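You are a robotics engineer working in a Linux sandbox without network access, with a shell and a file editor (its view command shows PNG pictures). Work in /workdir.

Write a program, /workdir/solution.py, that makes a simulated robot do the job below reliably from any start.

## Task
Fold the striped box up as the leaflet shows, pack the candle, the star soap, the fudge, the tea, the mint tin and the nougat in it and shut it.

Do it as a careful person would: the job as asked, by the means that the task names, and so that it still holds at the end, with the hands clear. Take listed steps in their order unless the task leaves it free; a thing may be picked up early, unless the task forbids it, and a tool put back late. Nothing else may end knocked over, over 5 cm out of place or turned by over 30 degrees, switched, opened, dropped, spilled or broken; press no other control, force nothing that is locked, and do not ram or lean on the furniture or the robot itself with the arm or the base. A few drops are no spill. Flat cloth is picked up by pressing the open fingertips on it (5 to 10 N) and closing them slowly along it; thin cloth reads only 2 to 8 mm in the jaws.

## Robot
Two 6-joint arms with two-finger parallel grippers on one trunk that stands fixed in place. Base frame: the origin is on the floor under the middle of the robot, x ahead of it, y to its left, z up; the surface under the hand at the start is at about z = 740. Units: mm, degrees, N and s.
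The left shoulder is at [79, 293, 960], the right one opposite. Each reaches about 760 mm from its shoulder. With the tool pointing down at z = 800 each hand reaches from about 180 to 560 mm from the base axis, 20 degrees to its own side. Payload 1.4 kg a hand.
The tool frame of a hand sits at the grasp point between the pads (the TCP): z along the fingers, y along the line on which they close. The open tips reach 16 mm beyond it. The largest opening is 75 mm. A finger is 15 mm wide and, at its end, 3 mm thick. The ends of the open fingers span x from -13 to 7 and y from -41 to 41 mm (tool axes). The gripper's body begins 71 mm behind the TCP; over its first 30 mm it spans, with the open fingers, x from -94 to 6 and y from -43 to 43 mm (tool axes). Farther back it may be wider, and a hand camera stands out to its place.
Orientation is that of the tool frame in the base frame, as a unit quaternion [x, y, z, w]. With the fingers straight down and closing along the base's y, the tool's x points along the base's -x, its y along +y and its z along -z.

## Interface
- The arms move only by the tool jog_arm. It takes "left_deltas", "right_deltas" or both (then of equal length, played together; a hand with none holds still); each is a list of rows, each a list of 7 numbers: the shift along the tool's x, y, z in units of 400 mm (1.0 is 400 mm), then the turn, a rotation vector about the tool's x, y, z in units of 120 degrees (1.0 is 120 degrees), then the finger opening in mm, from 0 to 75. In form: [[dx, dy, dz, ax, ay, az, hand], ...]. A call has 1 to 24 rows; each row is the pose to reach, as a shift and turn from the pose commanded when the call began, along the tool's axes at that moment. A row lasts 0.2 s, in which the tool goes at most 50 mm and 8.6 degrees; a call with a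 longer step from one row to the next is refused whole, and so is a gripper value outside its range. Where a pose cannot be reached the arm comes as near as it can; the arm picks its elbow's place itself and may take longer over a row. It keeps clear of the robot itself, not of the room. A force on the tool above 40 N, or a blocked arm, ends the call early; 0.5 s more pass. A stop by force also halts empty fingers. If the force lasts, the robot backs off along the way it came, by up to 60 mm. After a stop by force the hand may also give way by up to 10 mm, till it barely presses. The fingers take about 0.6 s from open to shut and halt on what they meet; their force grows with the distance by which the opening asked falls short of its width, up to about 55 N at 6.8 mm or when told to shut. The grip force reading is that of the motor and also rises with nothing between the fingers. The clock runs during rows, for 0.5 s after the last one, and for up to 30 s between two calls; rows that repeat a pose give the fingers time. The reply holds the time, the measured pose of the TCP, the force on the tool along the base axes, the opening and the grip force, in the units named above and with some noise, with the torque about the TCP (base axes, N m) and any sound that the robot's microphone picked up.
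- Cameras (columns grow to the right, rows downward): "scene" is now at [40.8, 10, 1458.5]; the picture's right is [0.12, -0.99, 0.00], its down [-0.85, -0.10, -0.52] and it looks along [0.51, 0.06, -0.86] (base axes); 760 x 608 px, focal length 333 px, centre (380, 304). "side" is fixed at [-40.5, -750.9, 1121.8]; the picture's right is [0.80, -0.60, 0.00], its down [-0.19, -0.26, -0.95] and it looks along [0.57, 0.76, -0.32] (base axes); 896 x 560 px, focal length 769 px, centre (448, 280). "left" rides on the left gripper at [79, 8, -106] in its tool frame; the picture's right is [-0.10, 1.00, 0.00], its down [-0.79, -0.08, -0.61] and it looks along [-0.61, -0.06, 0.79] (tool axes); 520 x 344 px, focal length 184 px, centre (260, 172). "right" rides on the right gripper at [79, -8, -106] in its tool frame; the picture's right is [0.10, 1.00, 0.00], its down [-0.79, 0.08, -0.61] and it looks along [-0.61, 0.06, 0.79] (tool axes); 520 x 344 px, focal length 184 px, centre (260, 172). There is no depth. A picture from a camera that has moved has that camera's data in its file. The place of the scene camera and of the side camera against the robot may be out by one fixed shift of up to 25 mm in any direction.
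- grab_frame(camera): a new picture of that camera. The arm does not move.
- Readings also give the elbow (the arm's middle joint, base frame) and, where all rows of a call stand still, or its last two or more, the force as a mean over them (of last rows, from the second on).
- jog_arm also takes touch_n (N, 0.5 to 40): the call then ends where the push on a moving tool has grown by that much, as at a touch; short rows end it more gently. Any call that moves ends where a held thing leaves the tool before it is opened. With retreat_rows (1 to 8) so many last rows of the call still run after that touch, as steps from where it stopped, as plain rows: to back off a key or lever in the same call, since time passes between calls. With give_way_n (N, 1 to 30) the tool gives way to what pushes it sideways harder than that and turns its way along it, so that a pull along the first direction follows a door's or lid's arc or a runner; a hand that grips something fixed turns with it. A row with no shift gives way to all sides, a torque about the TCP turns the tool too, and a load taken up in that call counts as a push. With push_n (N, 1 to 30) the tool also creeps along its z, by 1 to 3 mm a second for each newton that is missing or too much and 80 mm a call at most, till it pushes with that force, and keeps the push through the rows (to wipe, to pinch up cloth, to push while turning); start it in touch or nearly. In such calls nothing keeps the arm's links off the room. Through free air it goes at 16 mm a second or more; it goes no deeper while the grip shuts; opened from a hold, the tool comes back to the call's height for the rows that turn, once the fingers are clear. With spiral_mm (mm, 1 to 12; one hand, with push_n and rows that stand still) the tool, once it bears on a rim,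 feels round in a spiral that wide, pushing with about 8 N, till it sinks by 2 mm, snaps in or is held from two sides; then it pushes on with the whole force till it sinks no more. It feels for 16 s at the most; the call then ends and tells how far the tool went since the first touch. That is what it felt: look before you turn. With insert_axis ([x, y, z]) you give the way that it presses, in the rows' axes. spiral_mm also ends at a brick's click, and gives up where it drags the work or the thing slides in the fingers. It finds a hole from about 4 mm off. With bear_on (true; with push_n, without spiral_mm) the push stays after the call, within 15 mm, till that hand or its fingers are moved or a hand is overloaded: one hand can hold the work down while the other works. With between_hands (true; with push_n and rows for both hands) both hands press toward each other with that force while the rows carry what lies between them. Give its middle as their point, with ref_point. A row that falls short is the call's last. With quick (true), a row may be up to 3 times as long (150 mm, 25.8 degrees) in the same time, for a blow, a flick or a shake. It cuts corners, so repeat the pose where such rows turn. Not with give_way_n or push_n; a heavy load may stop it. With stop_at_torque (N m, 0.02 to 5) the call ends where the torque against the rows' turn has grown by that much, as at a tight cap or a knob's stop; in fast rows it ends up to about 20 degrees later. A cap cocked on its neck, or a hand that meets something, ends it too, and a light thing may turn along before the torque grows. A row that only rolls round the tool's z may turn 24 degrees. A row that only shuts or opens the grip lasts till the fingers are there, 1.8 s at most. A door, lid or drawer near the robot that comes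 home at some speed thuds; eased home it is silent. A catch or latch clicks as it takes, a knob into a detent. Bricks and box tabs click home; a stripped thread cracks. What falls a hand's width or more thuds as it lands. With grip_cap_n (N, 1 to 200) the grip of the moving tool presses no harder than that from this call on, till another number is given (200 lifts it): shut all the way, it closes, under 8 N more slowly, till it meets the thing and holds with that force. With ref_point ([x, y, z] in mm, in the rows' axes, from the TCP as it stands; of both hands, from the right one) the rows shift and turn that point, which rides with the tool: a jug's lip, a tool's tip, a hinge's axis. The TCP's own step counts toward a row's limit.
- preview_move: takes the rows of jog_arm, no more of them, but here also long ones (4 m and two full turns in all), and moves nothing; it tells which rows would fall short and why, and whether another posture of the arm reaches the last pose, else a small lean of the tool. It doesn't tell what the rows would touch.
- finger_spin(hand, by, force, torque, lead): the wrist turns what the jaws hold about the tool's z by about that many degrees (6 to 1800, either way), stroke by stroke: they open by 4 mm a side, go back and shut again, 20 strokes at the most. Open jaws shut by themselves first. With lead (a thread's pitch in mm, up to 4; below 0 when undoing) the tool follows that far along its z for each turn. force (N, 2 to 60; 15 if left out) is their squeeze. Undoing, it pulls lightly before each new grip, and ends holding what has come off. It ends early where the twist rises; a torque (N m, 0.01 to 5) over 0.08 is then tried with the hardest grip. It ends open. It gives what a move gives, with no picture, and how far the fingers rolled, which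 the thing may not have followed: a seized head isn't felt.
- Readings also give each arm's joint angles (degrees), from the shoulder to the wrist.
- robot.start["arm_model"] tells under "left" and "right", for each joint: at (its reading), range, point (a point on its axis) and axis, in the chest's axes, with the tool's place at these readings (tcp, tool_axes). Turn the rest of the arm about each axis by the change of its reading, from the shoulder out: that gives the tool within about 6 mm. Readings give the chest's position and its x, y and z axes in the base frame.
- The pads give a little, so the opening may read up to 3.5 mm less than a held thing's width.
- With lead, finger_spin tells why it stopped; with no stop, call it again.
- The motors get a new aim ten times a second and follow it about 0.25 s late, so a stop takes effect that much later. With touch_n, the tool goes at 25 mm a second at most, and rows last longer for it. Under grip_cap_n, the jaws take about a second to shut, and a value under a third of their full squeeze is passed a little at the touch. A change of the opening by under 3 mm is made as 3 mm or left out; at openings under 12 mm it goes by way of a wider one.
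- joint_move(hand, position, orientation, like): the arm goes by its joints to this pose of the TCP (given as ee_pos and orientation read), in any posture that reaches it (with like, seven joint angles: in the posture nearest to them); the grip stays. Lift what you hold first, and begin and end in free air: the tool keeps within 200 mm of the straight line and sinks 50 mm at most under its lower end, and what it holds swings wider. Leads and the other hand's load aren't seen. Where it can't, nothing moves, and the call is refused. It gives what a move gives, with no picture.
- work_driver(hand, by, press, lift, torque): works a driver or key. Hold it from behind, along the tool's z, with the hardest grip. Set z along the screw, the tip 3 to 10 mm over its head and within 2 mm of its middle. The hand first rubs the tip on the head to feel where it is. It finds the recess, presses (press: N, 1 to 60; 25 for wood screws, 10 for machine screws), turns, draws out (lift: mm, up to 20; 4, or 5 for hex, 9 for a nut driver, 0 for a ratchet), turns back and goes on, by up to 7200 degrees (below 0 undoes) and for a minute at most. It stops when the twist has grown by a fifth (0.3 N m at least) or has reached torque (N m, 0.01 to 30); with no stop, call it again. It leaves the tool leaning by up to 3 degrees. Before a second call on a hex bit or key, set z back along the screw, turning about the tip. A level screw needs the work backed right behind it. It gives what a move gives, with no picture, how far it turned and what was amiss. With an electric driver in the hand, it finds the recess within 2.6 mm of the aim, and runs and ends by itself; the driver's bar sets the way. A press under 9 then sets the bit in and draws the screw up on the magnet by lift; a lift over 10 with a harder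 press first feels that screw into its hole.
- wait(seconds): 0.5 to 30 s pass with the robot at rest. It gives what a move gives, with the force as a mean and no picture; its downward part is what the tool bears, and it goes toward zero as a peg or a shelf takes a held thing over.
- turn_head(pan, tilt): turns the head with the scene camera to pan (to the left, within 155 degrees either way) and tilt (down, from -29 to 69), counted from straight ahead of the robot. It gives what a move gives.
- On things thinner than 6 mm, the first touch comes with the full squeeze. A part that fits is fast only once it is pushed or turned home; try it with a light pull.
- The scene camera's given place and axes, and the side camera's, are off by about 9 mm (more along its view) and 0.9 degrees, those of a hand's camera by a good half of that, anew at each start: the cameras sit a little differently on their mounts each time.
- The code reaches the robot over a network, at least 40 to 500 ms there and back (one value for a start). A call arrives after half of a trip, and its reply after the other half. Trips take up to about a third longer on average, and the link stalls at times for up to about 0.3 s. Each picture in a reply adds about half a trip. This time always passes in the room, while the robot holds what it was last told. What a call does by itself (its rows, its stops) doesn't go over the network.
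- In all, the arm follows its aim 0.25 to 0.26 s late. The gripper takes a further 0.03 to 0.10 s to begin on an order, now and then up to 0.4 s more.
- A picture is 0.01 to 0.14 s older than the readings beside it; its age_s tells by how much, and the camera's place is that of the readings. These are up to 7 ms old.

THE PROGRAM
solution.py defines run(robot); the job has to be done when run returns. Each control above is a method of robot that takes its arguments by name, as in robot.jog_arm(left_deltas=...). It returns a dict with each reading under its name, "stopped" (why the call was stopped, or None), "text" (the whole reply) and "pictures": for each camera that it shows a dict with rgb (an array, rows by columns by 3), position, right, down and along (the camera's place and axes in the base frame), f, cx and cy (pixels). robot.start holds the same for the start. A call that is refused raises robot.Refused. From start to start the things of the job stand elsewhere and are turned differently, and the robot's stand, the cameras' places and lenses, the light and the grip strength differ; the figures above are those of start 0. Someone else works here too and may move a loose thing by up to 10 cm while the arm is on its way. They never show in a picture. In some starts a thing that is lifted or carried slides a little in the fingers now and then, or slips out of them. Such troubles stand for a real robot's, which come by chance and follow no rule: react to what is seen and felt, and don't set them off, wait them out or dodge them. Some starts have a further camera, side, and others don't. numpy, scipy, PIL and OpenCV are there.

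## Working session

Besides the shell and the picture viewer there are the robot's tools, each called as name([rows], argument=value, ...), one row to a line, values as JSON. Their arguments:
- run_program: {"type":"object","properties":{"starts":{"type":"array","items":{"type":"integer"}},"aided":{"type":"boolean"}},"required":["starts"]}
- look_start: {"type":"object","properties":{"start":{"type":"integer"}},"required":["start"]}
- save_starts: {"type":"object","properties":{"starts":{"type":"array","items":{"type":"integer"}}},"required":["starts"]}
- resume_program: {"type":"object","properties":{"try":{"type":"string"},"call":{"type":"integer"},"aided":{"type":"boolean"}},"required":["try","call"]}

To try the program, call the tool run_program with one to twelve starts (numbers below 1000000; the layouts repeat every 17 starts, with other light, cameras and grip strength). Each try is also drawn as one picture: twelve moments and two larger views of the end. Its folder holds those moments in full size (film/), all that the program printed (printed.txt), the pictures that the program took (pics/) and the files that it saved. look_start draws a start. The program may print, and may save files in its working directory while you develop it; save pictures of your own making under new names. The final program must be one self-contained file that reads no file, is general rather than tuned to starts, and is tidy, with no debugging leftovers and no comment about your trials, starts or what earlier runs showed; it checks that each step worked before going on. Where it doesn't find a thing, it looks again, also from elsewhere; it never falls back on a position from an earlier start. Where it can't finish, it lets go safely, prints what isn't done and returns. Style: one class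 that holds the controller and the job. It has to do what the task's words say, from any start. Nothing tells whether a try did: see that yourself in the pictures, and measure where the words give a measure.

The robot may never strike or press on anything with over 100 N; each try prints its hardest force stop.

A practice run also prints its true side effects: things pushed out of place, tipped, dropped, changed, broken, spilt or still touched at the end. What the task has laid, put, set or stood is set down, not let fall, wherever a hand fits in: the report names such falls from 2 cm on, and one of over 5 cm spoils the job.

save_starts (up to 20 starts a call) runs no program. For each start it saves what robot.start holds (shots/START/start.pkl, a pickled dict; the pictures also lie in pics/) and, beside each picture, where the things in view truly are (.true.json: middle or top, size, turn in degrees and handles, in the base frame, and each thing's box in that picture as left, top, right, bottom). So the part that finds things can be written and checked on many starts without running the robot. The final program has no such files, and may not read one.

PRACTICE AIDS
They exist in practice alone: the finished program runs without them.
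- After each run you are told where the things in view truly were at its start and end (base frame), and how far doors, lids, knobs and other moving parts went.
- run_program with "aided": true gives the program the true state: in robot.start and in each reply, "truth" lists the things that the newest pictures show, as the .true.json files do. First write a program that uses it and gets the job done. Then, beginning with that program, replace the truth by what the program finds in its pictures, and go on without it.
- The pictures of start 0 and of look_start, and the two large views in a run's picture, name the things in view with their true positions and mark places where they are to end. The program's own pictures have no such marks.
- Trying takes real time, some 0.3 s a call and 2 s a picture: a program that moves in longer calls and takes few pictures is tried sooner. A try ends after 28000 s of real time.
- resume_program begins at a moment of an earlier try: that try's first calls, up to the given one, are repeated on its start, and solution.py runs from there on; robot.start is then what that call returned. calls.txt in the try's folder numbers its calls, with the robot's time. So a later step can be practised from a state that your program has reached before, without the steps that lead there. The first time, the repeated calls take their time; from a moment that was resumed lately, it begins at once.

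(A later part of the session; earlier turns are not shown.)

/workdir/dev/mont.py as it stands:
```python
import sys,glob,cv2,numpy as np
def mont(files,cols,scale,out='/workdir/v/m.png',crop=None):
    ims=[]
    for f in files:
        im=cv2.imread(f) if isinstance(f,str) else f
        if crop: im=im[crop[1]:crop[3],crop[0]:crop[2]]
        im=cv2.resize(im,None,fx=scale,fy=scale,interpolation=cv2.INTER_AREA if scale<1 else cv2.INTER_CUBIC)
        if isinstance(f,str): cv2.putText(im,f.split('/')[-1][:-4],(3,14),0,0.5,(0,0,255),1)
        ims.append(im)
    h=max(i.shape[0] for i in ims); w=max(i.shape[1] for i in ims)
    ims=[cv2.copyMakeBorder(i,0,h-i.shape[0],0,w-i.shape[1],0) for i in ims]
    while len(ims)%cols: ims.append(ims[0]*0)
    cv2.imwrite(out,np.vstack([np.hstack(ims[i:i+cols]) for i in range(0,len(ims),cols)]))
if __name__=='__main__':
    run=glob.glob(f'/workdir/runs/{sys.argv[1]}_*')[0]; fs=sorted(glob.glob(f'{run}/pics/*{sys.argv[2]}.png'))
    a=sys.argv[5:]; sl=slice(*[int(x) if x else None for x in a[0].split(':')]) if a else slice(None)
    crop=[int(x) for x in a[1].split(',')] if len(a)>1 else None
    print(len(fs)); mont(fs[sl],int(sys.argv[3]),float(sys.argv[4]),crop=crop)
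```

run_program(starts=[12], aided=true)

```text
start 12: the program ran to its end; ended at 77 s after 53 calls; force stops 0; side effects: treats is still touched; picture: runs/012_start12/film.png
truly, at the start (base frame, mm): striped box middle [349.0, -190.0, 741.0], turned 172.0 degrees; candle middle [415.0, 219.0, 759.0], turned 26.0 degrees; striped box inside top [349.0, -192.0, 742.0], turned 172.0 degrees; star soap middle [479.0, 247.0, 758.0], turned 13.0 degrees; fudge middle [444.0, 144.0, 758.0], turned 109.0 degrees; tea middle [509.0, 170.0, 759.0], turned 28.0 degrees; mint tin middle [474.0, 70.0, 758.0], turned 10.0 degrees; nougat middle [539.0, 96.0, 758.0], turned 116.0 degrees; striped box front wall middle [363.0, -96.0, 741.0], turned to -0.0 degrees (shut 90.0, open 0.0); striped box wall top middle [367.0, -68.0, 741.0], turned to -0.0 degrees (shut 90.0, open 0.0); striped box inner wall middle [371.0, -40.0, 741.0], turned to -0.0 degrees (shut 90.0, open 0.0); striped box right front ear middle [248.0, -78.0, 741.0], turned to -0.0 degrees (shut 90.0, open 0.0); striped box right side middle [233.0, -173.0, 741.0], turned to -0.0 degrees (shut 90.0, open 0.0); treats board middle [477.0, 157.0, 744.0], turned 22.0 degrees; striped box left front ear middle [479.0, -112.0, 741.0], turned to -0.0 degrees (shut 90.0, open 0.0); striped box left side middle [465.0, -207.0, 741.0], turned to -0.0 degrees (shut 90.0, open 0.0)
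truly, at the end (base frame, mm): striped box middle [348.0, -200.0, 741.0], turned 172.0 degrees; candle middle [415.0, 219.0, 759.0], turned 26.0 degrees; striped box inside top [347.0, -201.0, 742.0], turned 172.0 degrees; star soap middle [479.0, 247.0, 758.0], turned 13.0 degrees; fudge middle [444.0, 144.0, 758.0], turned 109.0 degrees; tea middle [509.0, 170.0, 759.0], turned 28.0 degrees; mint tin middle [474.0, 70.0, 758.0], turned 10.0 degrees; nougat middle [539.0, 96.0, 758.0], turned 116.0 degrees; striped box left side middle [463.0, -216.0, 748.0], turned to 16.2 degrees (shut 90.0, open 0.0); striped box right side middle [232.0, -184.0, 741.0], turned to 0.2 degrees (shut 90.0, open 0.0); striped box left back ear middle [449.0, -310.0, 748.0], turned to 0.2 degrees (shut 90.0, open 0.0); striped box right front ear middle [245.0, -88.0, 741.0], turned to 0.0 degrees (shut 90.0, open 0.0); striped box front wall middle [361.0, -105.0, 741.0], turned to 0.1 degrees (shut 90.0, open 0.0); striped box left front ear middle [475.0, -120.0, 748.0], turned to 0.1 degrees (shut 90.0, open 0.0); striped box right back ear middle [219.0, -278.0, 741.0], turned to 0.2 degrees (shut 90.0, open 0.0); striped box back wall middle [335.0, -295.0, 741.0], turned to 0.0 degrees (shut 90.0, open 0.0)
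truly, parts that move: striped box front wall turns from 90 (shut) to 0 (open) degrees: -0 at the start, -0 to 0.1 on the way, 0.1 at the end; striped box wall top turns from 90 (shut) to 0 (open) degrees: -0 at the start, -0 to -0 on the way, 0 at the end; striped box inner wall turns from 90 (shut) to 0 (open) degrees: -0 at the start, -0 to -0 on the way, 0 at the end; striped box right front ear turns from 90 (shut) to 0 (open) degrees: -0 at the start, -0 to -0 on the way, 0 at the end; striped box right side turns from 90 (shut) to 0 (open) degrees: -0 at the start, -0 to 0.2 on the way, 0.2 at the end; striped box left front ear turns from 90 (shut) to 0 (open) degrees: -0 at the start, -0 to 0.1 on the way, 0.1 at the end; striped box left side turns from 90 (shut) to 0 (open) degrees: -0 at the start, -0 to 37.7 on the way, 16.2 at the end; striped box left back ear turns from 90 (shut) to 0 (open) degrees: 0 at the start, 0 to 0.3 on the way, 0.2 at the end
```

```bash
cd /workdir; cut -c1-220 runs/012*/log.txt; python3 dev/mont.py 012 side 4 1.2 1: 300,200,640,440
```

```text
cal left [-10.8 -17.   -5.8  -1.4  -1.6   0.8] 101 107
cal right [-1.9  5.9  1.7  0.9 -2.7 -2.4] 77 83
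18 floor tip [-147.5   11.8    0.6] e [-0.3  1.8  4.6] F [-0.2 -0.9  8.1] w 74.9 {} [-0.1  1. ] 172.0 0
19 -150,12 tip [-149.    11.6    9.5] e [ 0.8  1.6 -3.2] F [ 0.6  0.4 -0.7] w 74.9 {} [-0.1  1. ] 172.0 0
20 -147,0 tip [-147.6   11.1    1.6] e [-0.6  1.1  1. ] F [-0.  -0.5  3. ] w 74.9 {} [-0.1  1. ] 172.0 0
21 -103,0 tip [-137.4    7.3    3.1] e [-34.1  -4.1   4.1] F [-9.6  1.2 -0.9] w 74.9 {} [3.7 2.5] 172.0 0
22 arc[15, 30] tip [-103.3   11.6   21.2] e [-2.1  1.5 -1.4] F [-2.6 -1.  -2.3] w 74.9 {'side-': 0.7} [3.7 2.5] 172.0 0
24 -150,25 tip [-151.    10.1   26.9] e [-0.9  0.1  1.3] F [4.7 2.6 0.4] w 74.9 {'side-': 0.7} [3.7 2.5] 172.0 0
25 -150,12 tip [-150.9    9.3   13.9] e [-0.8 -0.7  1.3] F [2.  1.  1.1] w 74.9 {'side-': 0.7} [0. 0.] 172.0 0
26 -147,0 tip [-147.8    9.6    2.3] e [-0.7 -0.4  1.7] F [ 0.7 -0.2  2.3] w 74.9 {'side-': 0.7} [0. 0.] 172.0 0
27 -103,0 tip [-140.9    6.2    3.4] e [-37.5  -5.4   4.6] F [-11.1  -0.    1.4] w 74.9 {'side-': 1.0} [0. 0.] 172.0 0
28 arc[15, 30, 45] tip [-133.1    5.9   33.6] e [-33.3  -5.5   3.6] F [-7.6 -1.5 -0.1] w 74.9 {'side-': 36.3} [0. 0.] 172.0 0
30 -150,25 tip [-150.9    9.6   25.7] e [-0.8 -0.4  0.1] F [4.6 0.3 1.2] w 74.9 {'side-': 14.5} [-0.1  1. ] 172.0 0
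33 -152,4 tip [-151.    11.     5.5] e [1.  1.1 0.8] F [5.1 1.7 1.3] w 74.9 {'side-': 14.5} [0. 0.] 172.0 0
34 -130,4 tip [-139.8   10.5    5.4] e [-9.7  0.1  1.2] F [-6.1 -0.3 -1.8] w 74.9 {'side-': 16.0} [0. 0.] 172.0 0
35 -125,12 tip [-137.3   10.3   12.3] e [-12.3  -0.2   0.2] F [-5.8 -1.4 -0.3] w 74.9 {'side-': 24.3} [0. 0.] 172.0 0
36 -115,22 tip [-131.8    9.7   23. ] e [-16.8  -1.    1.2] F [-7.1 -0.9 -0.1] w 74.9 {'side-': 37.7} [0. 0.] 172.0 0
37 -150,20 tip [-150.9   11.5   22. ] e [-0.9  1.5  1.4] F [4.8 1.6 1.8] w 74.9 {'side-': 16.6} [0. 0.] 172.0 0
38 -130,20 tip [-129.    12.7   20.5] e [ 0.8  2.8 -0.2] F [-4.  -2.6 -1.6] w 74.9 {'side-': 16.2} [0. 0.] 172.0 0
39 -110,28 tip [-109.4   11.5   28.1] e [ 0.5  1.6 -0.6] F [-4.5 -1.4 -0.8] w 74.9 {'side-': 16.2} [0. 0.] 172.0 0
40 -140,25 tip [-139.3   10.9   28. ] e [0.8 0.9 2.3] F [4.2 0.7 1.1] w 74.9 {'side-': 16.2} [0. 0.] 172.0 0
41 -110,28 tip [-109.2   11.    28.3] e [ 0.8  1.  -0.4] F [-2.4 -1.1 -0.5] w 74.9 {'side-': 16.2} [0. 0.] 172.0 0
42 -100,32 tip [-98.4  11.4  31.4] e [ 1.5  1.5 -1.4] F [-3.3 -0.9 -0.1] w 74.9 {'side-': 16.2} [0. 0.] 172.0 0
43 -91,35 tip [-90.7  11.4  35.6] e [ 0.2  1.4 -0.1] F [-3.1 -1.  -0.8] w 74.9 {'side-': 16.2} [0. 0.] 172.0 0
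44 -85,35 tip [-84.3  12.3  35. ] e [ 0.6  2.3 -0.7] F [-2.9 -1.2 -1.3] w 74.9 {'side-': 16.2} [0. 0.] 172.0 0
47 -100,35 tip [-99.7  11.7  36.2] e [0.2 1.7 0.6] F [ 3.9  1.6 -0.2] w 74.9 {'side-': 16.2} [0. 0.] 172.0 0
48 -115,32 tip [-115.     9.9   33.9] e [ 0.1 -0.1  1.3] F [4.3 0.  0.7] w 74.9 {'side-': 16.2} [0. 0.] 172.0 0
49 -135,30 tip [-135.    11.2   32.7] e [0.1 1.2 2. ] F [3.4 1.3 0.4] w 74.9 {'side-': 16.2} [0. 0.] 172.0 0
50 waited tip [-135.    11.2   32.5] e [0.1 1.2 1.8] F [1.7 0.5 0.6] w 74.9 {'side-': 16.2} [-1.1  0.9] 172.0 0
6
```

View /workdir/v/m.png

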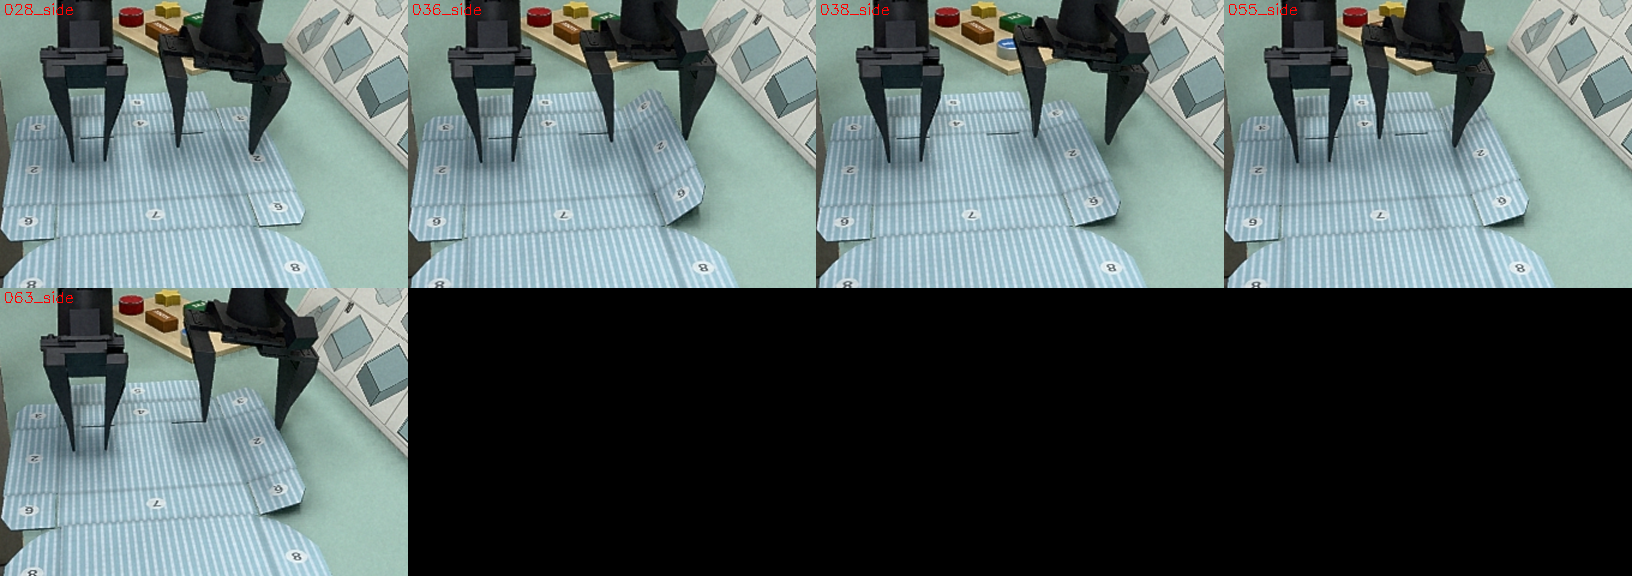

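```bash
cd /workdir; ls; ls dev runs; cat dev/lib.py; cat dev/model.py
```

```text
dev
pics
runs
shots
solution.py
start0
v
dev:
__pycache__
cal0.py
lib.py
model.py
mont.py
off.py

runs:
002_start3
003_start8
004_start12
005_start8
006_start12
007_start12
008_start12
009_start12
010_start12
011_start12
012_start12
import numpy as np, pickle, time, cv2
from scipy.spatial.transform import Rotation as Ro, Slerp
np.set_printoptions(precision=1,suppress=True,linewidth=200)
H=('left','right')
def pose(p=(0,0,0),R=None):
    T=np.eye(4); T[:3,3]=p
    if R is not None: T[:3,:3]=R
    return T
def rot(axis,deg):
    if isinstance(axis,str): axis=np.eye(3)['xyz'.index(axis)]
    a=np.array(axis,float); return Ro.from_rotvec(a/np.linalg.norm(a)*np.radians(deg)).as_matrix()
def inv(T): return pose(-T[:3,:3].T@T[:3,3],T[:3,:3].T)
def ap(T,p): return np.asarray(p,float)@T[:3,:3].T+T[:3,3]
def about(p,axis,deg):
    R=rot(axis,deg); p=np.array(p,float); return pose(p-R@p,R)
def rv(R): return np.degrees(Ro.from_matrix(R).as_rotvec())
DOWN=np.diag([-1.,1,-1])
def campose(pic):
    R=np.array([pic['right'],pic['down'],pic['along']],float).T
    u,_,v=np.linalg.svd(R); return pose(pic['position'],u@v)
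def meas(r,h): return pose(r[h+'_ee_pos'],Ro.from_quat(r[h+'_orientation']).as_matrix())
class Kin:
    def __init__(s,m,chest=(0,0,960)):
        ix=[0,1,3,4,5,6]
        s.at=np.array(m['at'])[ix]; s.rng=np.array(m['range'])[ix]; s.pt=np.array(m['point'])[ix]+chest; s.ax=np.array(m['axis'])[ix]
        s.ax/=np.linalg.norm(s.ax,axis=1)[:,None]
        u,_,v=np.linalg.svd(np.array(m['tool_axes']).T); s.T0=pose(np.array(m['tcp'])+chest,u@v)
        s.K=np.array([[[0,-a[2],a[1]],[a[2],0,-a[0]],[-a[1],a[0],0]] for a in s.ax]); s.K2=s.K@s.K
    def fk(s,q,full=False):
        a=np.radians(q-s.at); Rs=np.eye(3)+np.sin(a)[:,None,None]*s.K+(1-np.cos(a))[:,None,None]*s.K2
        R=np.eye(3); t=np.zeros(3); P=np.empty((6,3)); A=np.empty((6,3))
        for i in range(6):
            P[i]=R@s.pt[i]+t; A[i]=R@s.ax[i]
            R=R@Rs[i]; t=P[i]-R@s.pt[i]
        T=pose(t,R)@s.T0
        return (T,P,A) if full else T
    def jac(s,q):
        T,P,A=s.fk(q,True); return T,np.vstack([np.cross(A,T[:3,3]-P).T,A.T])
    def ik(s,T,q=None,n=40):
        q=np.array(s.at if q is None else q,float)
        for _ in range(n):
            C,J=s.jac(q); e=np.r_[T[:3,3]-C[:3,3],200*Ro.from_matrix(T[:3,:3]@C[:3,:3].T).as_rotvec()]
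            if np.linalg.norm(e)<0.1: break
            J[3:]*=200
            d=np.degrees(np.linalg.solve(J.T@J+25*np.eye(6),J.T@e)); q=q+d*min(1,25/abs(d).max())
        return q,np.linalg.norm(e)
    def margin(s,q): return np.minimum(q-s.rng[:,0],s.rng[:,1]-q).min()
class Bot:
    def __init__(s,robot):
        s.robot=robot; s.r=robot.start; s.log=[]; s.n=0
        am=robot.start.get('arm_model') or pickle.load(open('/workdir/shots/0/start.pkl','rb'))['arm_model']
        s.kin={h:Kin(am[h]) for h in H}
        s.cmd={h:meas(s.r,h) for h in H}; s.grip={h:s.r[h+'_width'] for h in H}
        s.truth={}; s.upd(s.r); s.f=open('log.txt','a')
    def say(s,*a): print(*a,file=s.f,flush=True)
    def upd(s,r):
        for t in r.get('truth',[]): s.truth[t['name'].replace('striped box ','')]=t
    def call(s,name,**k):
        r=getattr(s.robot,name)(**k); s.n+=1; s.upd(r)
        if 't' in r: s.r=r
        s.log.append(dict(name=name,r=r,state={a:b for a,b in s.r.items() if a not in('pictures','truth','text')},cmd={h:s.cmd[h].copy() for h in H},grip=dict(s.grip)))
        return r
    def save(s): pickle.dump(s.log,open('log.pkl','wb'))
    def T(s,h): return meas(s.r,h)
    def q(s,h): return np.array(s.r[h+'_joint angles'])[[0,1,3,4,5,6]]
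    def F(s,h): return np.array(s.r.get(h+'_mean force',s.r[h+'_wrist_force']))
    def look(s,c): return s.call('grab_frame',camera=c)['pictures'][c]
    def box(s):
        b=s.truth['striped box']; return pose([b['centre'][0],b['centre'][1],740],rot('z',b['yaw']))
    def angles(s): return {k:t['now'] for k,t in s.truth.items() if 'now' in t and abs(t['now'])>0.5}
    def go(s,left=None,right=None,lg=None,rg=None,step=30,turn=7,hold=0,**k):
        W={h:([w] if isinstance(w,np.ndarray) else list(w)) for h,w in zip(H,(left,right)) if w is not None}
        for h,g in zip(H,(lg,rg)):
            if g is not None: s.grip[h]=g; W.setdefault(h,[s.cmd[h]])
        n=max(map(len,W.values())); rows={h:[] for h in W}; cur={h:s.cmd[h] for h in W}
        for i in range(n):
            tg={h:W[h][min(i,len(W[h])-1)] for h in W}
            D={h:inv(cur[h])@tg[h] for h in W}
            m=int(np.ceil(max(max(np.linalg.norm(d[:3,3])/step,np.linalg.norm(rv(d[:3,:3]))/turn,0.01) for d in D.values())))
            for h in W:
                w=Ro.from_matrix(D[h][:3,:3]).as_rotvec()
                rows[h]+=[cur[h]@pose(D[h][:3,3]*j/m,Ro.from_rotvec(w*j/m).as_matrix()) for j in range(1,m+1)]
            cur=tg
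        for h in W: rows[h]+=[rows[h][-1]]*hold
        N=len(next(iter(rows.values())))
        for h in W:
            q=s.q(h)
            for t in rows[h]:
                q,e=s.kin[h].ik(t,q)
                if e>1 or s.kin[h].margin(q)<0.5: s.say('UNREACHABLE',h,t[:3,3],q,e); s.save(); raise RuntimeError('unreachable')
        for a in range(0,N,18):
            args={}
            for h in W:
                I=inv(s.cmd[h]); ds=[I@t for t in rows[h][a:a+18]]
                args[h+'_deltas']=[[*map(float,d[:3,3]/400),*map(float,rv(d[:3,:3])/120),float(s.grip[h])] for d in ds]
                s.cmd[h]=rows[h][a:a+18][-1]
            r=s.call('jog_arm',**args,**k)
            extra=[l for l in r['text'].split('\n') if not l.startswith(('left_','right_','chest','head','t:')) and 'joints allow' not in l]
            if extra: s.say('   #',s.n,extra)
            if r['stopped']:
                for h in W: s.cmd[h]=s.T(h)
                break
        return r
    def st(s,tag=''):
        o=[f'{s.n} {tag}']
        for h in H:
            T=s.T(h); o.append(f"{h[0]} p{T[:3,3]} e{T[:3,3]-s.cmd[h][:3,3]} a{rv(T[:3,:3]@s.cmd[h][:3,:3].T)} F{s.F(h)} w{s.r[h+'_width']}")
        s.say(' | '.join(o))
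def lookat(eye,at,up=(0,0,1)):
    z=np.array(at,float)-eye; z/=np.linalg.norm(z); x=np.cross(z,up); x/=np.linalg.norm(x); return pose(eye,np.c_[x,np.cross(z,x),z])
from lib import *
def mirror(p): return [(-u,v) for u,v in p[::-1]]
def both(p): return p+mirror(p)
PAN={'base':(None,None,None,both([(91,-69.5),(91,69.5)])),
 'front':('base',(0,-69.5),(-1,0),both([(91,-121.5),(91,-69.5)])),
 'top':('front',(0,-121.5),(-1,0),both([(88.5,-126.4),(88.5,-121.5)])),
 'inner':('top',(0,-126.4),(-1,0),both([(85.3,-176.8),(88.5,-126.4)])),
 'back':('base',(0,69.5),(1,0),both([(91,69.5),(91,122.5)])),
 'lid':('back',(0,122.5),(1,0),both([(87.7,122.5),(87.7,254)])),
 'flap':('lid',(0,254),(1,0),both([(82,254),(72,299.3)]))}
for s,k in ((1,'+'),(-1,'-')):
    f=(lambda p:p) if s>0 else mirror
    PAN['side'+k]=('base',(91*s,0),(0,-s),f([(91,-67.2),(143,-67.2),(143,67.2),(91,67.2)]))
    PAN['fear'+k]=('side'+k,(0,-67.2),(-1,0),f([(92.3,-127.3),(130.5,-127.3),(141.2,-108),(141.2,-67.2),(92.3,-67.2)]))
    PAN['bear'+k]=('side'+k,(0,67.2),(1,0),f([(92.3,67.2),(141.2,67.2),(141.2,103),(130.5,124),(92.3,124)]))
    PAN['wing'+k]=('lid',(87.7*s,0),(0,-s),f([(87.7,124.5),(103.9,130.5),(118.4,146),(132.5,174.5),(132.5,232.4),(87.7,250)]))
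DISC={'front':(0,-95.6),'inner':(0,-151.9),'back':(0,95.8),'flap':(0,276.4)}
for s,k in ((1,'+'),(-1,'-')): DISC.update({'side'+k:(117*s,0),'fear'+k:(116.7*s,-96.5),'bear'+k:(116.7*s,95.1),'wing'+k:(109.7*s,188.3)})
TN={'right side':'side+','left side':'side-','right front ear':'fear+','left front ear':'fear-','right back ear':'bear+','left back ear':'bear-','front wall':'front','wall top':'top','inner wall':'inner','back wall':'back','lid':'lid','lid flap':'flap','right lid wing':'wing+','left lid wing':'wing-'}
MID=0.8
def frames(ang):
    F={}
    for k,(par,p,a,_) in PAN.items():
        F[k]=np.eye(4) if par is None else F[par]@about([*p,MID],[*a,0],ang.get(k,0))
    return F
def poly3(k,F,z=MID): return ap(F[k],[(*p,z) for p in PAN[k][3]])
def project(pic,C,P):
    c=(np.asarray(P)-C[:3,3])@C[:3,:3]; return c[...,:2]/np.maximum(c[...,2:],1)*pic['f']+[pic['cx']-.5,pic['cy']-.5]
def draw(pic,C,ang,sc=1):
    im=np.ascontiguousarray(pic['rgb'][...,::-1]).copy(); F=frames(ang)
    if sc!=1: im=cv2.resize(im,None,fx=sc,fy=sc,interpolation=cv2.INTER_CUBIC)
    for k in PAN:
        P=poly3(k,F)
        for a,b in zip(P,np.roll(P,1,0)):
            Q=a+(b-a)*np.linspace(0,1,25)[:,None]; Q=Q[(Q-C[:3,3])@C[:3,2]>10]
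            for p in (project(pic,C,Q)+.5)*sc-.5:
                if abs(p).max()<5000: cv2.circle(im,(int(round(p[0])),int(round(p[1]))),0,(0,0,255),-1)
    return im
OUT=both([(85.3,-176.8),(88.5,-126.4),(92.3,-127.3),(130.5,-127.3),(141.2,-108),(141.2,-67.2),(143,-67),(143,67),(141.2,67.2),(141.2,103),(130.5,124),(92.3,124),(103.9,130.5),(118.4,146),(132.5,174.5),(132.5,232.4),(87.7,250),(82,254),(72,299.3)])
def samples(poly,step=5):
    P=[];N=[]; poly=np.array(poly,float)
    for a,b in zip(poly,np.roll(poly,-1,0)):
        L=np.linalg.norm(b-a); n=int(L/step)
        if n<2: continue
        for t in (np.arange(n)+.5)/n: P.append([*(a+(b-a)*t),0]); N.append([(b-a)[1]/L,-(b-a)[0]/L,0])
    return np.array(P),np.array(N)
def twist(x,c):
    R=Ro.from_rotvec(np.radians(x[3:6])).as_matrix(); return pose(c-R@c+x[:3],R)
def samp(im,p): return cv2.remap(im,p[...,0].astype(np.float32),p[...,1].astype(np.float32),cv2.INTER_LINEAR,borderMode=cv2.BORDER_CONSTANT,borderValue=0)
def fitflat(pic,C0,pivot=None,sig=(10,10,10,4,4,4),ranges=(30,20,12,6,3,3)):
    f=pic['rgb'].astype(np.float32); Y=f.mean(2); g=(f[...,1]-f[...,2])/(Y+1)+0.35*(f[...,1]-f[...,0])/(Y+1)
    g=cv2.GaussianBlur(g,(0,0),0.8); ok=cv2.erode((cv2.GaussianBlur(Y,(0,0),2)>75).astype(np.float32),np.ones((5,5)))
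    P,N=samples(OUT); P[:,2]=1.0; x=np.zeros(6); c=C0[:3,3] if pivot is None else pivot
    for R in ranges:
        C=twist(x,c)@C0; p=project(pic,C,P); n=project(pic,C,P+np.cross([0,0,1],N))-p; n=np.c_[n[:,1],-n[:,0]]; n/=np.linalg.norm(n,axis=1)[:,None]+1e-9
        n*=np.sign(((project(pic,C,P+N)-p)*n).sum(1))[:,None]
        w=4; t=np.arange(-R-w,R+w+1); Q=p[:,None]+n[:,None]*t[:,None]; G=samp(g,Q); O=samp(ok,Q)
        ker=np.r_[-np.ones(w),0,np.ones(w)]/w; D=cv2.filter2D(G,-1,ker[None])[:,w:-w]*(cv2.erode(O,np.ones((1,2*w+1)))[:,w:-w]>.99)
        j=D.argmax(1); i=np.arange(len(P)); v=D[i,j]; j=np.clip(j,1,2*R-1)
        off=j-R+np.clip(.5*(D[i,j-1]-D[i,j+1])/np.minimum(D[i,j-1]-2*D[i,j]+D[i,j+1],-1e-6),-1,1)
        m=(v>0.06)&((P-C[:3,3])@C[:3,2]>20); tg=(p+n*off[:,None])[m]
        def res(x): return ((project(pic,twist(x,c)@C0,P[m])-tg)*n[m]).sum(1)
        for _ in range(5):
            r=res(x); J=np.array([(res(x+np.eye(6)[k]*.01)-r)/.01 for k in range(6)]).T; s=max(R/4,.7); W=1/(1+(r/s)**2)/s**2/6
            x=x-np.linalg.solve(J.T@(J*W[:,None])+np.diag(1/np.square(sig)),J.T@(W*r)+x/np.square(sig))
    return twist(x,c)@C0,x,(abs(res(x))<1).sum(),m.sum()
def tool(zdir,xhint):
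    z=np.array(zdir,float); z/=np.linalg.norm(z); x=np.array(xhint,float); x=x-z*(x@z); x/=np.linalg.norm(x); return np.c_[x,np.cross(z,x),z]
def at(p,R,tip=(0,0,16)): return pose(np.array(p,float)-R@np.array(tip,float),R)
class X(Bot):
    def setup(s):
        s.B=s.box(); s.E={}
    def cal(s,h):
        pic=s.look(h); C0=inv(s.box())@campose(pic); C,x,a,n=fitflat(pic,C0,pivot=(inv(s.box())@s.T(h))[:3,3]); s.E[h]=s.box()@C0@inv(C)@inv(s.box()); s.say('cal',h,x,a,n)
    def W(s,h,T): return s.E.get(h,np.eye(4))@s.B@T
    def inbox(s,h): return inv(s.B)@inv(s.E.get(h,np.eye(4)))@s.T(h)
    def rep(s,tag,h='right',tip=(0,0,16)):
        T=s.inbox(h); R=s.B[:3,:3].T; t=s.truth['striped box']
        s.say(s.n,tag,'tip',ap(T,tip),'e',R@(ap(s.T(h),tip)-ap(s.cmd[h],tip)),'F',R@s.F(h),'w',s.r[h+'_width'],{TN.get(k,k):v for k,v in s.angles().items()},(inv(s.B)@s.box())[:2,3],t['yaw'],t['tilt'])
    def floor(s,h,p,R,tip,z=10):
        s.go(**{h:s.W(h,at([*p,z],R,tip))},hold=2)
        while z>-15:
            z-=2; s.go(**{h:s.W(h,at([*p,z],R,tip))},hold=2); m=ap(s.inbox(h),tip)[2]
            if m-z>4.2: return m
```

```bash
cd /workdir; cat solution.py; cat dev/off.py; cat dev/mont.py; cat dev/cal0.py; ls start0 start0/pics
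```

```text
import sys; sys.path.insert(0,'/workdir/dev')
from model import *
def run(robot):
    b=X(robot); b.setup(); W=b.W
    RL=tool([0,.7,-1],[0,-1,0])
    def ori(tl,roll=0): return rot('x',roll)@tool([np.sin(np.radians(tl)),0,-np.cos(np.radians(tl))],[0,1,0])
    tip=(-2,-37.5,16); R=ori(10); v=10
    b.go(left=pose([330,100,900],DOWN),right=W('right',at([-150,90,120],ori(15),tip)),lg=30,rg=75)
    b.go(left=W('left',at([55,-10,40],RL)),hold=2); b.cal('left'); 
    z=b.floor('left',(55,-10),RL,(0,0,16)); b.go(left=W('left',at([55,-10,z-14],RL)),hold=2)
    b.go(right=W('right',at([-148,v,20],R,tip)),hold=2); b.cal('right'); b.B=b.box()
    z0=b.floor('right',(-147,v),R,tip,z=8); b.rep('floor',tip=tip)
    def mv(u,z,**k): b.go(right=W('right',at([u,v,z0+z],R,tip)),**{'step':8,**k}); b.rep(f'{u:.0f},{z:.0f}',tip=tip)
    def arc(angs,pre=40):
        P=[]
        for a in np.radians(angs): P.append(W('right',at([-91-(52-pre)*np.cos(a),v,z0+(52-8)*np.sin(a)],R,tip)))
        b.go(right=P,step=30); b.rep(f'arc{angs}',tip=tip)
    for angs in ([15,30],[15,30,45],[15,30,45,60]):
        if b.truth['left side']['now']>5: break
        mv(-150,12);mv(-147,0); mv(-103,0); arc(angs); b.look('side'); mv(-150,25); b.B=b.box()
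    b.look('side'); b.look('right')
    mv(-152,4); mv(-130,4); mv(-125,12); mv(-115,22); mv(-150,20); mv(-130,20); mv(-110,28); mv(-140,25); mv(-110,28); mv(-100,32); mv(-91,35); mv(-85,35); b.look('side'); b.look('right')
    mv(-100,35); mv(-115,32); mv(-135,30); b.call('wait',seconds=10); b.rep('waited',tip=tip); b.look('side'); b.look('right'); b.look('left')
    b.save()
from lib import *
import glob
from mont import mont
def load(n): return pickle.load(open(glob.glob(f'/workdir/runs/{n}_*')[0]+'/log.pkl','rb'))
def pics(L,cam): return [(e['r']['pictures'][cam],e) for e in L if cam in e['r'].get('pictures',{})]
def proj(pic,P,C=None):
    c=ap(inv(campose(pic) if C is None else C),P); return c[...,:2]/np.maximum(c[...,2:],1e-3)*pic['f']+[pic['cx']-.5,pic['cy']-.5]
def rect(pic,O,U,V,ur,vr,s,C=None,grid=10,gamma=1):
    u,v=np.meshgrid(np.arange(ur[0],ur[1],1/s),np.arange(vr[0],vr[1],1/s))
    m=proj(pic,O+u[...,None]*U+v[...,None]*V,C).astype(np.float32)
    im=cv2.remap(np.ascontiguousarray(pic['rgb'][...,::-1]),m[...,0],m[...,1],cv2.INTER_CUBIC)
    if gamma!=1: im=(255*(im/255.)**gamma).astype(np.uint8)
    if grid: im=dogrid(im,ur,vr,s,grid)
    return im
def dogrid(im,ur,vr,s,grid):
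    o=im.copy()
    for a in range(int(np.ceil(ur[0]/grid))*grid,int(ur[1]),grid):
        x=int(round((a-ur[0])*s)); cv2.line(o,(x,0),(x,9999),(0,0,255) if a%50==0 else (0,160,255),1)
        if a%50==0: cv2.putText(im,str(a),(x+2,12),0,0.45,(0,0,255),1)
    for a in range(int(np.ceil(vr[0]/grid))*grid,int(vr[1]),grid):
        x=int(round((a-vr[0])*s)); cv2.line(o,(0,x),(9999,x),(0,0,255) if a%50==0 else (0,160,255),1)
        if a%50==0: cv2.putText(im,str(a),(2,x-2),0,0.45,(0,0,255),1)
    return cv2.addWeighted(im,.7,o,.3,0)
import sys,glob,cv2,numpy as np
def mont(files,cols,scale,out='/workdir/v/m.png',crop=None):
    ims=[]
    for f in files:
        im=cv2.imread(f) if isinstance(f,str) else f
        if crop: im=im[crop[1]:crop[3],crop[0]:crop[2]]
        im=cv2.resize(im,None,fx=scale,fy=scale,interpolation=cv2.INTER_AREA if scale<1 else cv2.INTER_CUBIC)
        if isinstance(f,str): cv2.putText(im,f.split('/')[-1][:-4],(3,14),0,0.5,(0,0,255),1)
        ims.append(im)
    h=max(i.shape[0] for i in ims); w=max(i.shape[1] for i in ims)
    ims=[cv2.copyMakeBorder(i,0,h-i.shape[0],0,w-i.shape[1],0) for i in ims]
    while len(ims)%cols: ims.append(ims[0]*0)
    cv2.imwrite(out,np.vstack([np.hstack(ims[i:i+cols]) for i in range(0,len(ims),cols)]))
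if __name__=='__main__':
    run=glob.glob(f'/workdir/runs/{sys.argv[1]}_*')[0]; fs=sorted(glob.glob(f'{run}/pics/*{sys.argv[2]}.png'))
    a=sys.argv[5:]; sl=slice(*[int(x) if x else None for x in a[0].split(':')]) if a else slice(None)
    crop=[int(x) for x in a[1].split(',')] if len(a)>1 else None
    print(len(fs)); mont(fs[sl],int(sys.argv[3]),float(sys.argv[4]),crop=crop)
from off import *
from model import *
from scipy.optimize import least_squares
B=pose([349,-190.5,740],rot('z',172)); D=[]
K=Kin(pickle.load(open('../shots/12/start.pkl','rb'))['arm_model']['right'])
for run in ('004','006'):
    L=load(run)
    for pic,e in pics(L,'right')[:11]:
        T=meas(e['state'],'right'); C0=inv(B)@campose(pic)
        C,x,a,b=fitflat(pic,C0,pivot=(inv(B)@T)[:3,3]); q=np.array(e['state']['right_joint angles'])[[0,1,3,4,5,6]]
        D.append((q,T,campose(pic),B@C,e))
np.set_printoptions(precision=2,suppress=True,linewidth=200)
for q,T,C0,C,e in D[::4]:
    E=inv(K.fk(q))@T; M=inv(T)@C0; print('fk err',E[:3,3],rv(E[:3,:3]),'mount',M[:3,3],rv(M[:3,:3]))
def res(x,mode):
    o=[]
    for q,T,C0,C,e in D:
        F,P,A=K.fk(q,True); dq=x[:6].copy()
        if mode>=1:
            tau=np.array([np.cross(F[:3,3]-F[:3,2]*100-P[i],[0,0,-1])@A[i] for i in range(6)])/300; dq=dq+x[15:21]*tau
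        Tt=K.fk(q+dq)@inv(F)@T; Cp=twist(np.r_[x[12:14],0,0,0,x[14]],B[:3,3])@Tt@inv(T)@C0@twist(x[6:12],np.zeros(3))
        M=inv(T)@C0; E=inv(Cp@inv(M))@C@inv(M); o.append(np.r_[E[:3,3],rv(E[:3,:3])*3])
    return np.r_[np.ravel(o),x[:6]/3,x[6:9]/4,x[9:12]/.6,x[12:15]/.5,x[15:]/1.]
for mode in (0,1):
    r=least_squares(res,np.zeros(21),args=(mode,),loss='soft_l1'); print(r.x); R=res(r.x,mode)[:6*len(D)].reshape(-1,6)/[1,1,1,3,3,3]; print(R.std(0))
print(R)
start0:
pics

start0/pics:
000_left.json
000_left.png
000_right.json
000_right.png
000_scene.json
000_scene.png
000_side.json
000_side.png
```

View /workdir/start0/pics/000_scene.png

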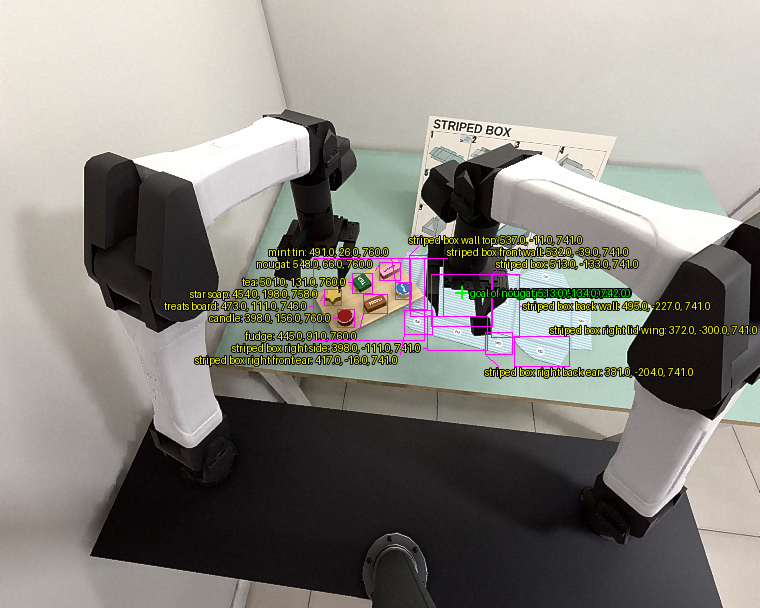

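View /workdir/start0/pics/000_side.png

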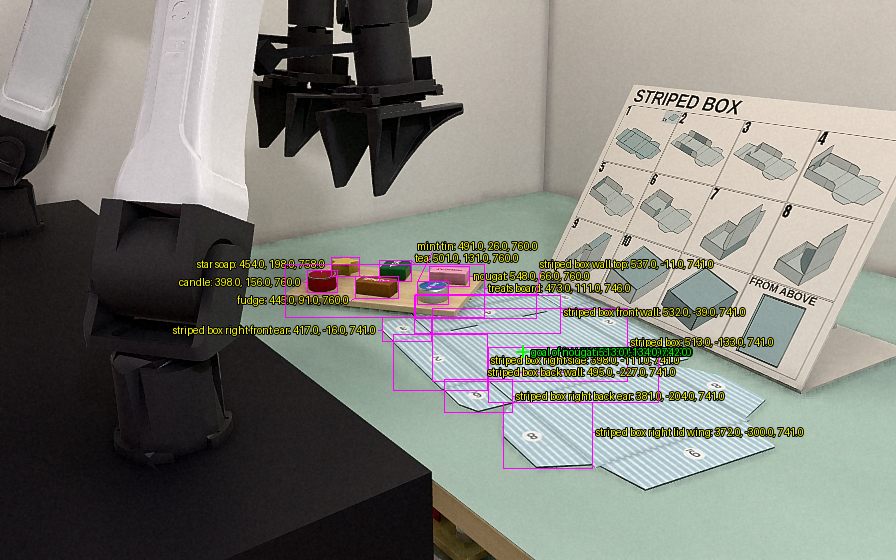

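```bash
cd /workdir; ls -t v | head -50; cat shots/12/pics/000_scene.true.json | head -c 6000
```

```text
m.png
b.png
a.png
c.png
d.png
{"time_s": 0.0, "things": [{"name": "striped box", "centre": [349.0, -190.0, 741.0], "size": [182.0, 139.0, 2.0], "yaw": 172.0, "tilt": 0, "foot_top_z": [740.0, 742.0], "box": [413, 287, 468, 352]}, {"name": "candle", "centre": [415.0, 219.0, 759.0], "size": [37.0, 37.0, 20.0], "yaw": 26.0, "tilt": 0, "foot_top_z": [749.0, 769.0], "box": [279, 289, 295, 305]}, {"name": "striped box inside", "top": [349.0, -192.0, 742.0], "size": [156.0, 106.0], "yaw": 172.0}, {"name": "star soap", "centre": [479.0, 247.0, 758.0], "size": [44.0, 42.0, 18.0], "yaw": 13.0, "tilt": 0, "foot_top_z": [749.0, 767.0], "box": [272, 272, 288, 285]}, {"name": "fudge", "centre": [444.0, 144.0, 758.0], "size": [52.0, 26.0, 19.0], "yaw": 109.0, "tilt": 0, "foot_top_z": [749.0, 768.0], "box": [305, 279, 327, 295]}, {"name": "tea", "centre": [509.0, 170.0, 759.0], "size": [38.0, 38.0, 20.0], "yaw": 28.0, "tilt": 0, "foot_top_z": [749.0, 769.0], "box": [299, 259, 317, 276]}, {"name": "mint tin", "centre": [474.0, 70.0, 758.0], "size": [39.0, 39.0, 18.0], "yaw": 10.0, "tilt": 0, "foot_top_z": [749.0, 767.0], "box": [336, 270, 351, 285]}, {"name": "nougat", "centre": [539.0, 96.0, 758.0], "size": [52.0, 24.0, 18.0], "yaw": 116.0, "tilt": 0, "foot_top_z": [749.0, 767.0], "box": [325, 251, 345, 266]}, {"name": "striped box front wall", "centre": [363.0, -96.0, 741.0], "moves": "turns", "axis": [0.99, -0.15, 0.0], "pivot": [359.0, -122.0, 741.0], "now": -0.0, "shut_open": [90.0, 0.0], "box": [392, 284, 416, 347]}, {"name": "striped box wall top", "centre": [367.0, -68.0, 741.0], "moves": "turns", "axis": [0.99, -0.15, 0.0], "pivot": [367.0, -70.0, 741.0], "now": -0.0, "shut_open":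 [90.0, 0.0], "box": [391, 284, 398, 344]}, {"name": "striped box inner wall", "centre": [371.0, -40.0, 741.0], "handles": [[374.0, -22.0, 741.0]], "moves": "turns", "axis": [0.99, -0.15, 0.0], "pivot": [368.0, -65.0, 741.0], "now": -0.0, "shut_open": [90.0, 0.0], "box": [371, 284, 396, 343]}, {"name": "striped box right front ear", "centre": [248.0, -78.0, 741.0], "handles": [[255.0, -56.0, 741.0]], "moves": "turns", "axis": [0.99, -0.15, 0.0], "pivot": [243.0, -107.0, 741.0], "now": -0.0, "shut_open": [90.0, 0.0], "box": [389, 345, 414, 366]}, {"name": "striped box right side", "centre": [233.0, -173.0, 741.0], "moves": "turns", "axis": [0.15, 0.99, 0.0], "pivot": [259.0, -177.0, 741.0], "now": -0.0, "shut_open": [90.0, 0.0], "box": [412, 347, 468, 373]}, {"name": "treats board", "centre": [477.0, 157.0, 744.0], "size": [140.0, 240.0, 9.0], "yaw": 22.0, "tilt": 0, "foot_top_z": [740.0, 749.0], "box": [265, 248, 361, 316]}, {"name": "striped box left front ear", "centre": [479.0, -112.0, 741.0], "handles": [[472.0, -88.0, 741.0]], "moves": "turns", "axis": [0.99, -0.15, 0.0], "pivot": [475.0, -141.0, 741.0], "now": -0.0, "shut_open": [90.0, 0.0], "box": [396, 270, 414, 285]}, {"name": "striped box left side", "centre": [465.0, -207.0, 741.0], "moves": "turns", "axis": [-0.15, -0.99, 0.0], "pivot": [439.0, -204.0, 741.0], "now": -0.0, "shut_open": [90.0, 0.0], "box": [420, 271, 466, 290]}]}
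```

```bash
cd /workdir; cat > /tmp/a.py <<'E'
import cv2,numpy as np
im=cv2.imread('/workdir/shots/12/pics/000_side.png'); print(im.shape)
import glob
ims=[cv2.imread(f'/workdir/shots/{i}/pics/000_side.png') for i in range(17)]
import sys; sys.path.insert(0,'dev')
from mont import mont
mont(ims,4,0.45)
E
python3 /tmp/a.py
```

```text
(560, 896, 3)
```

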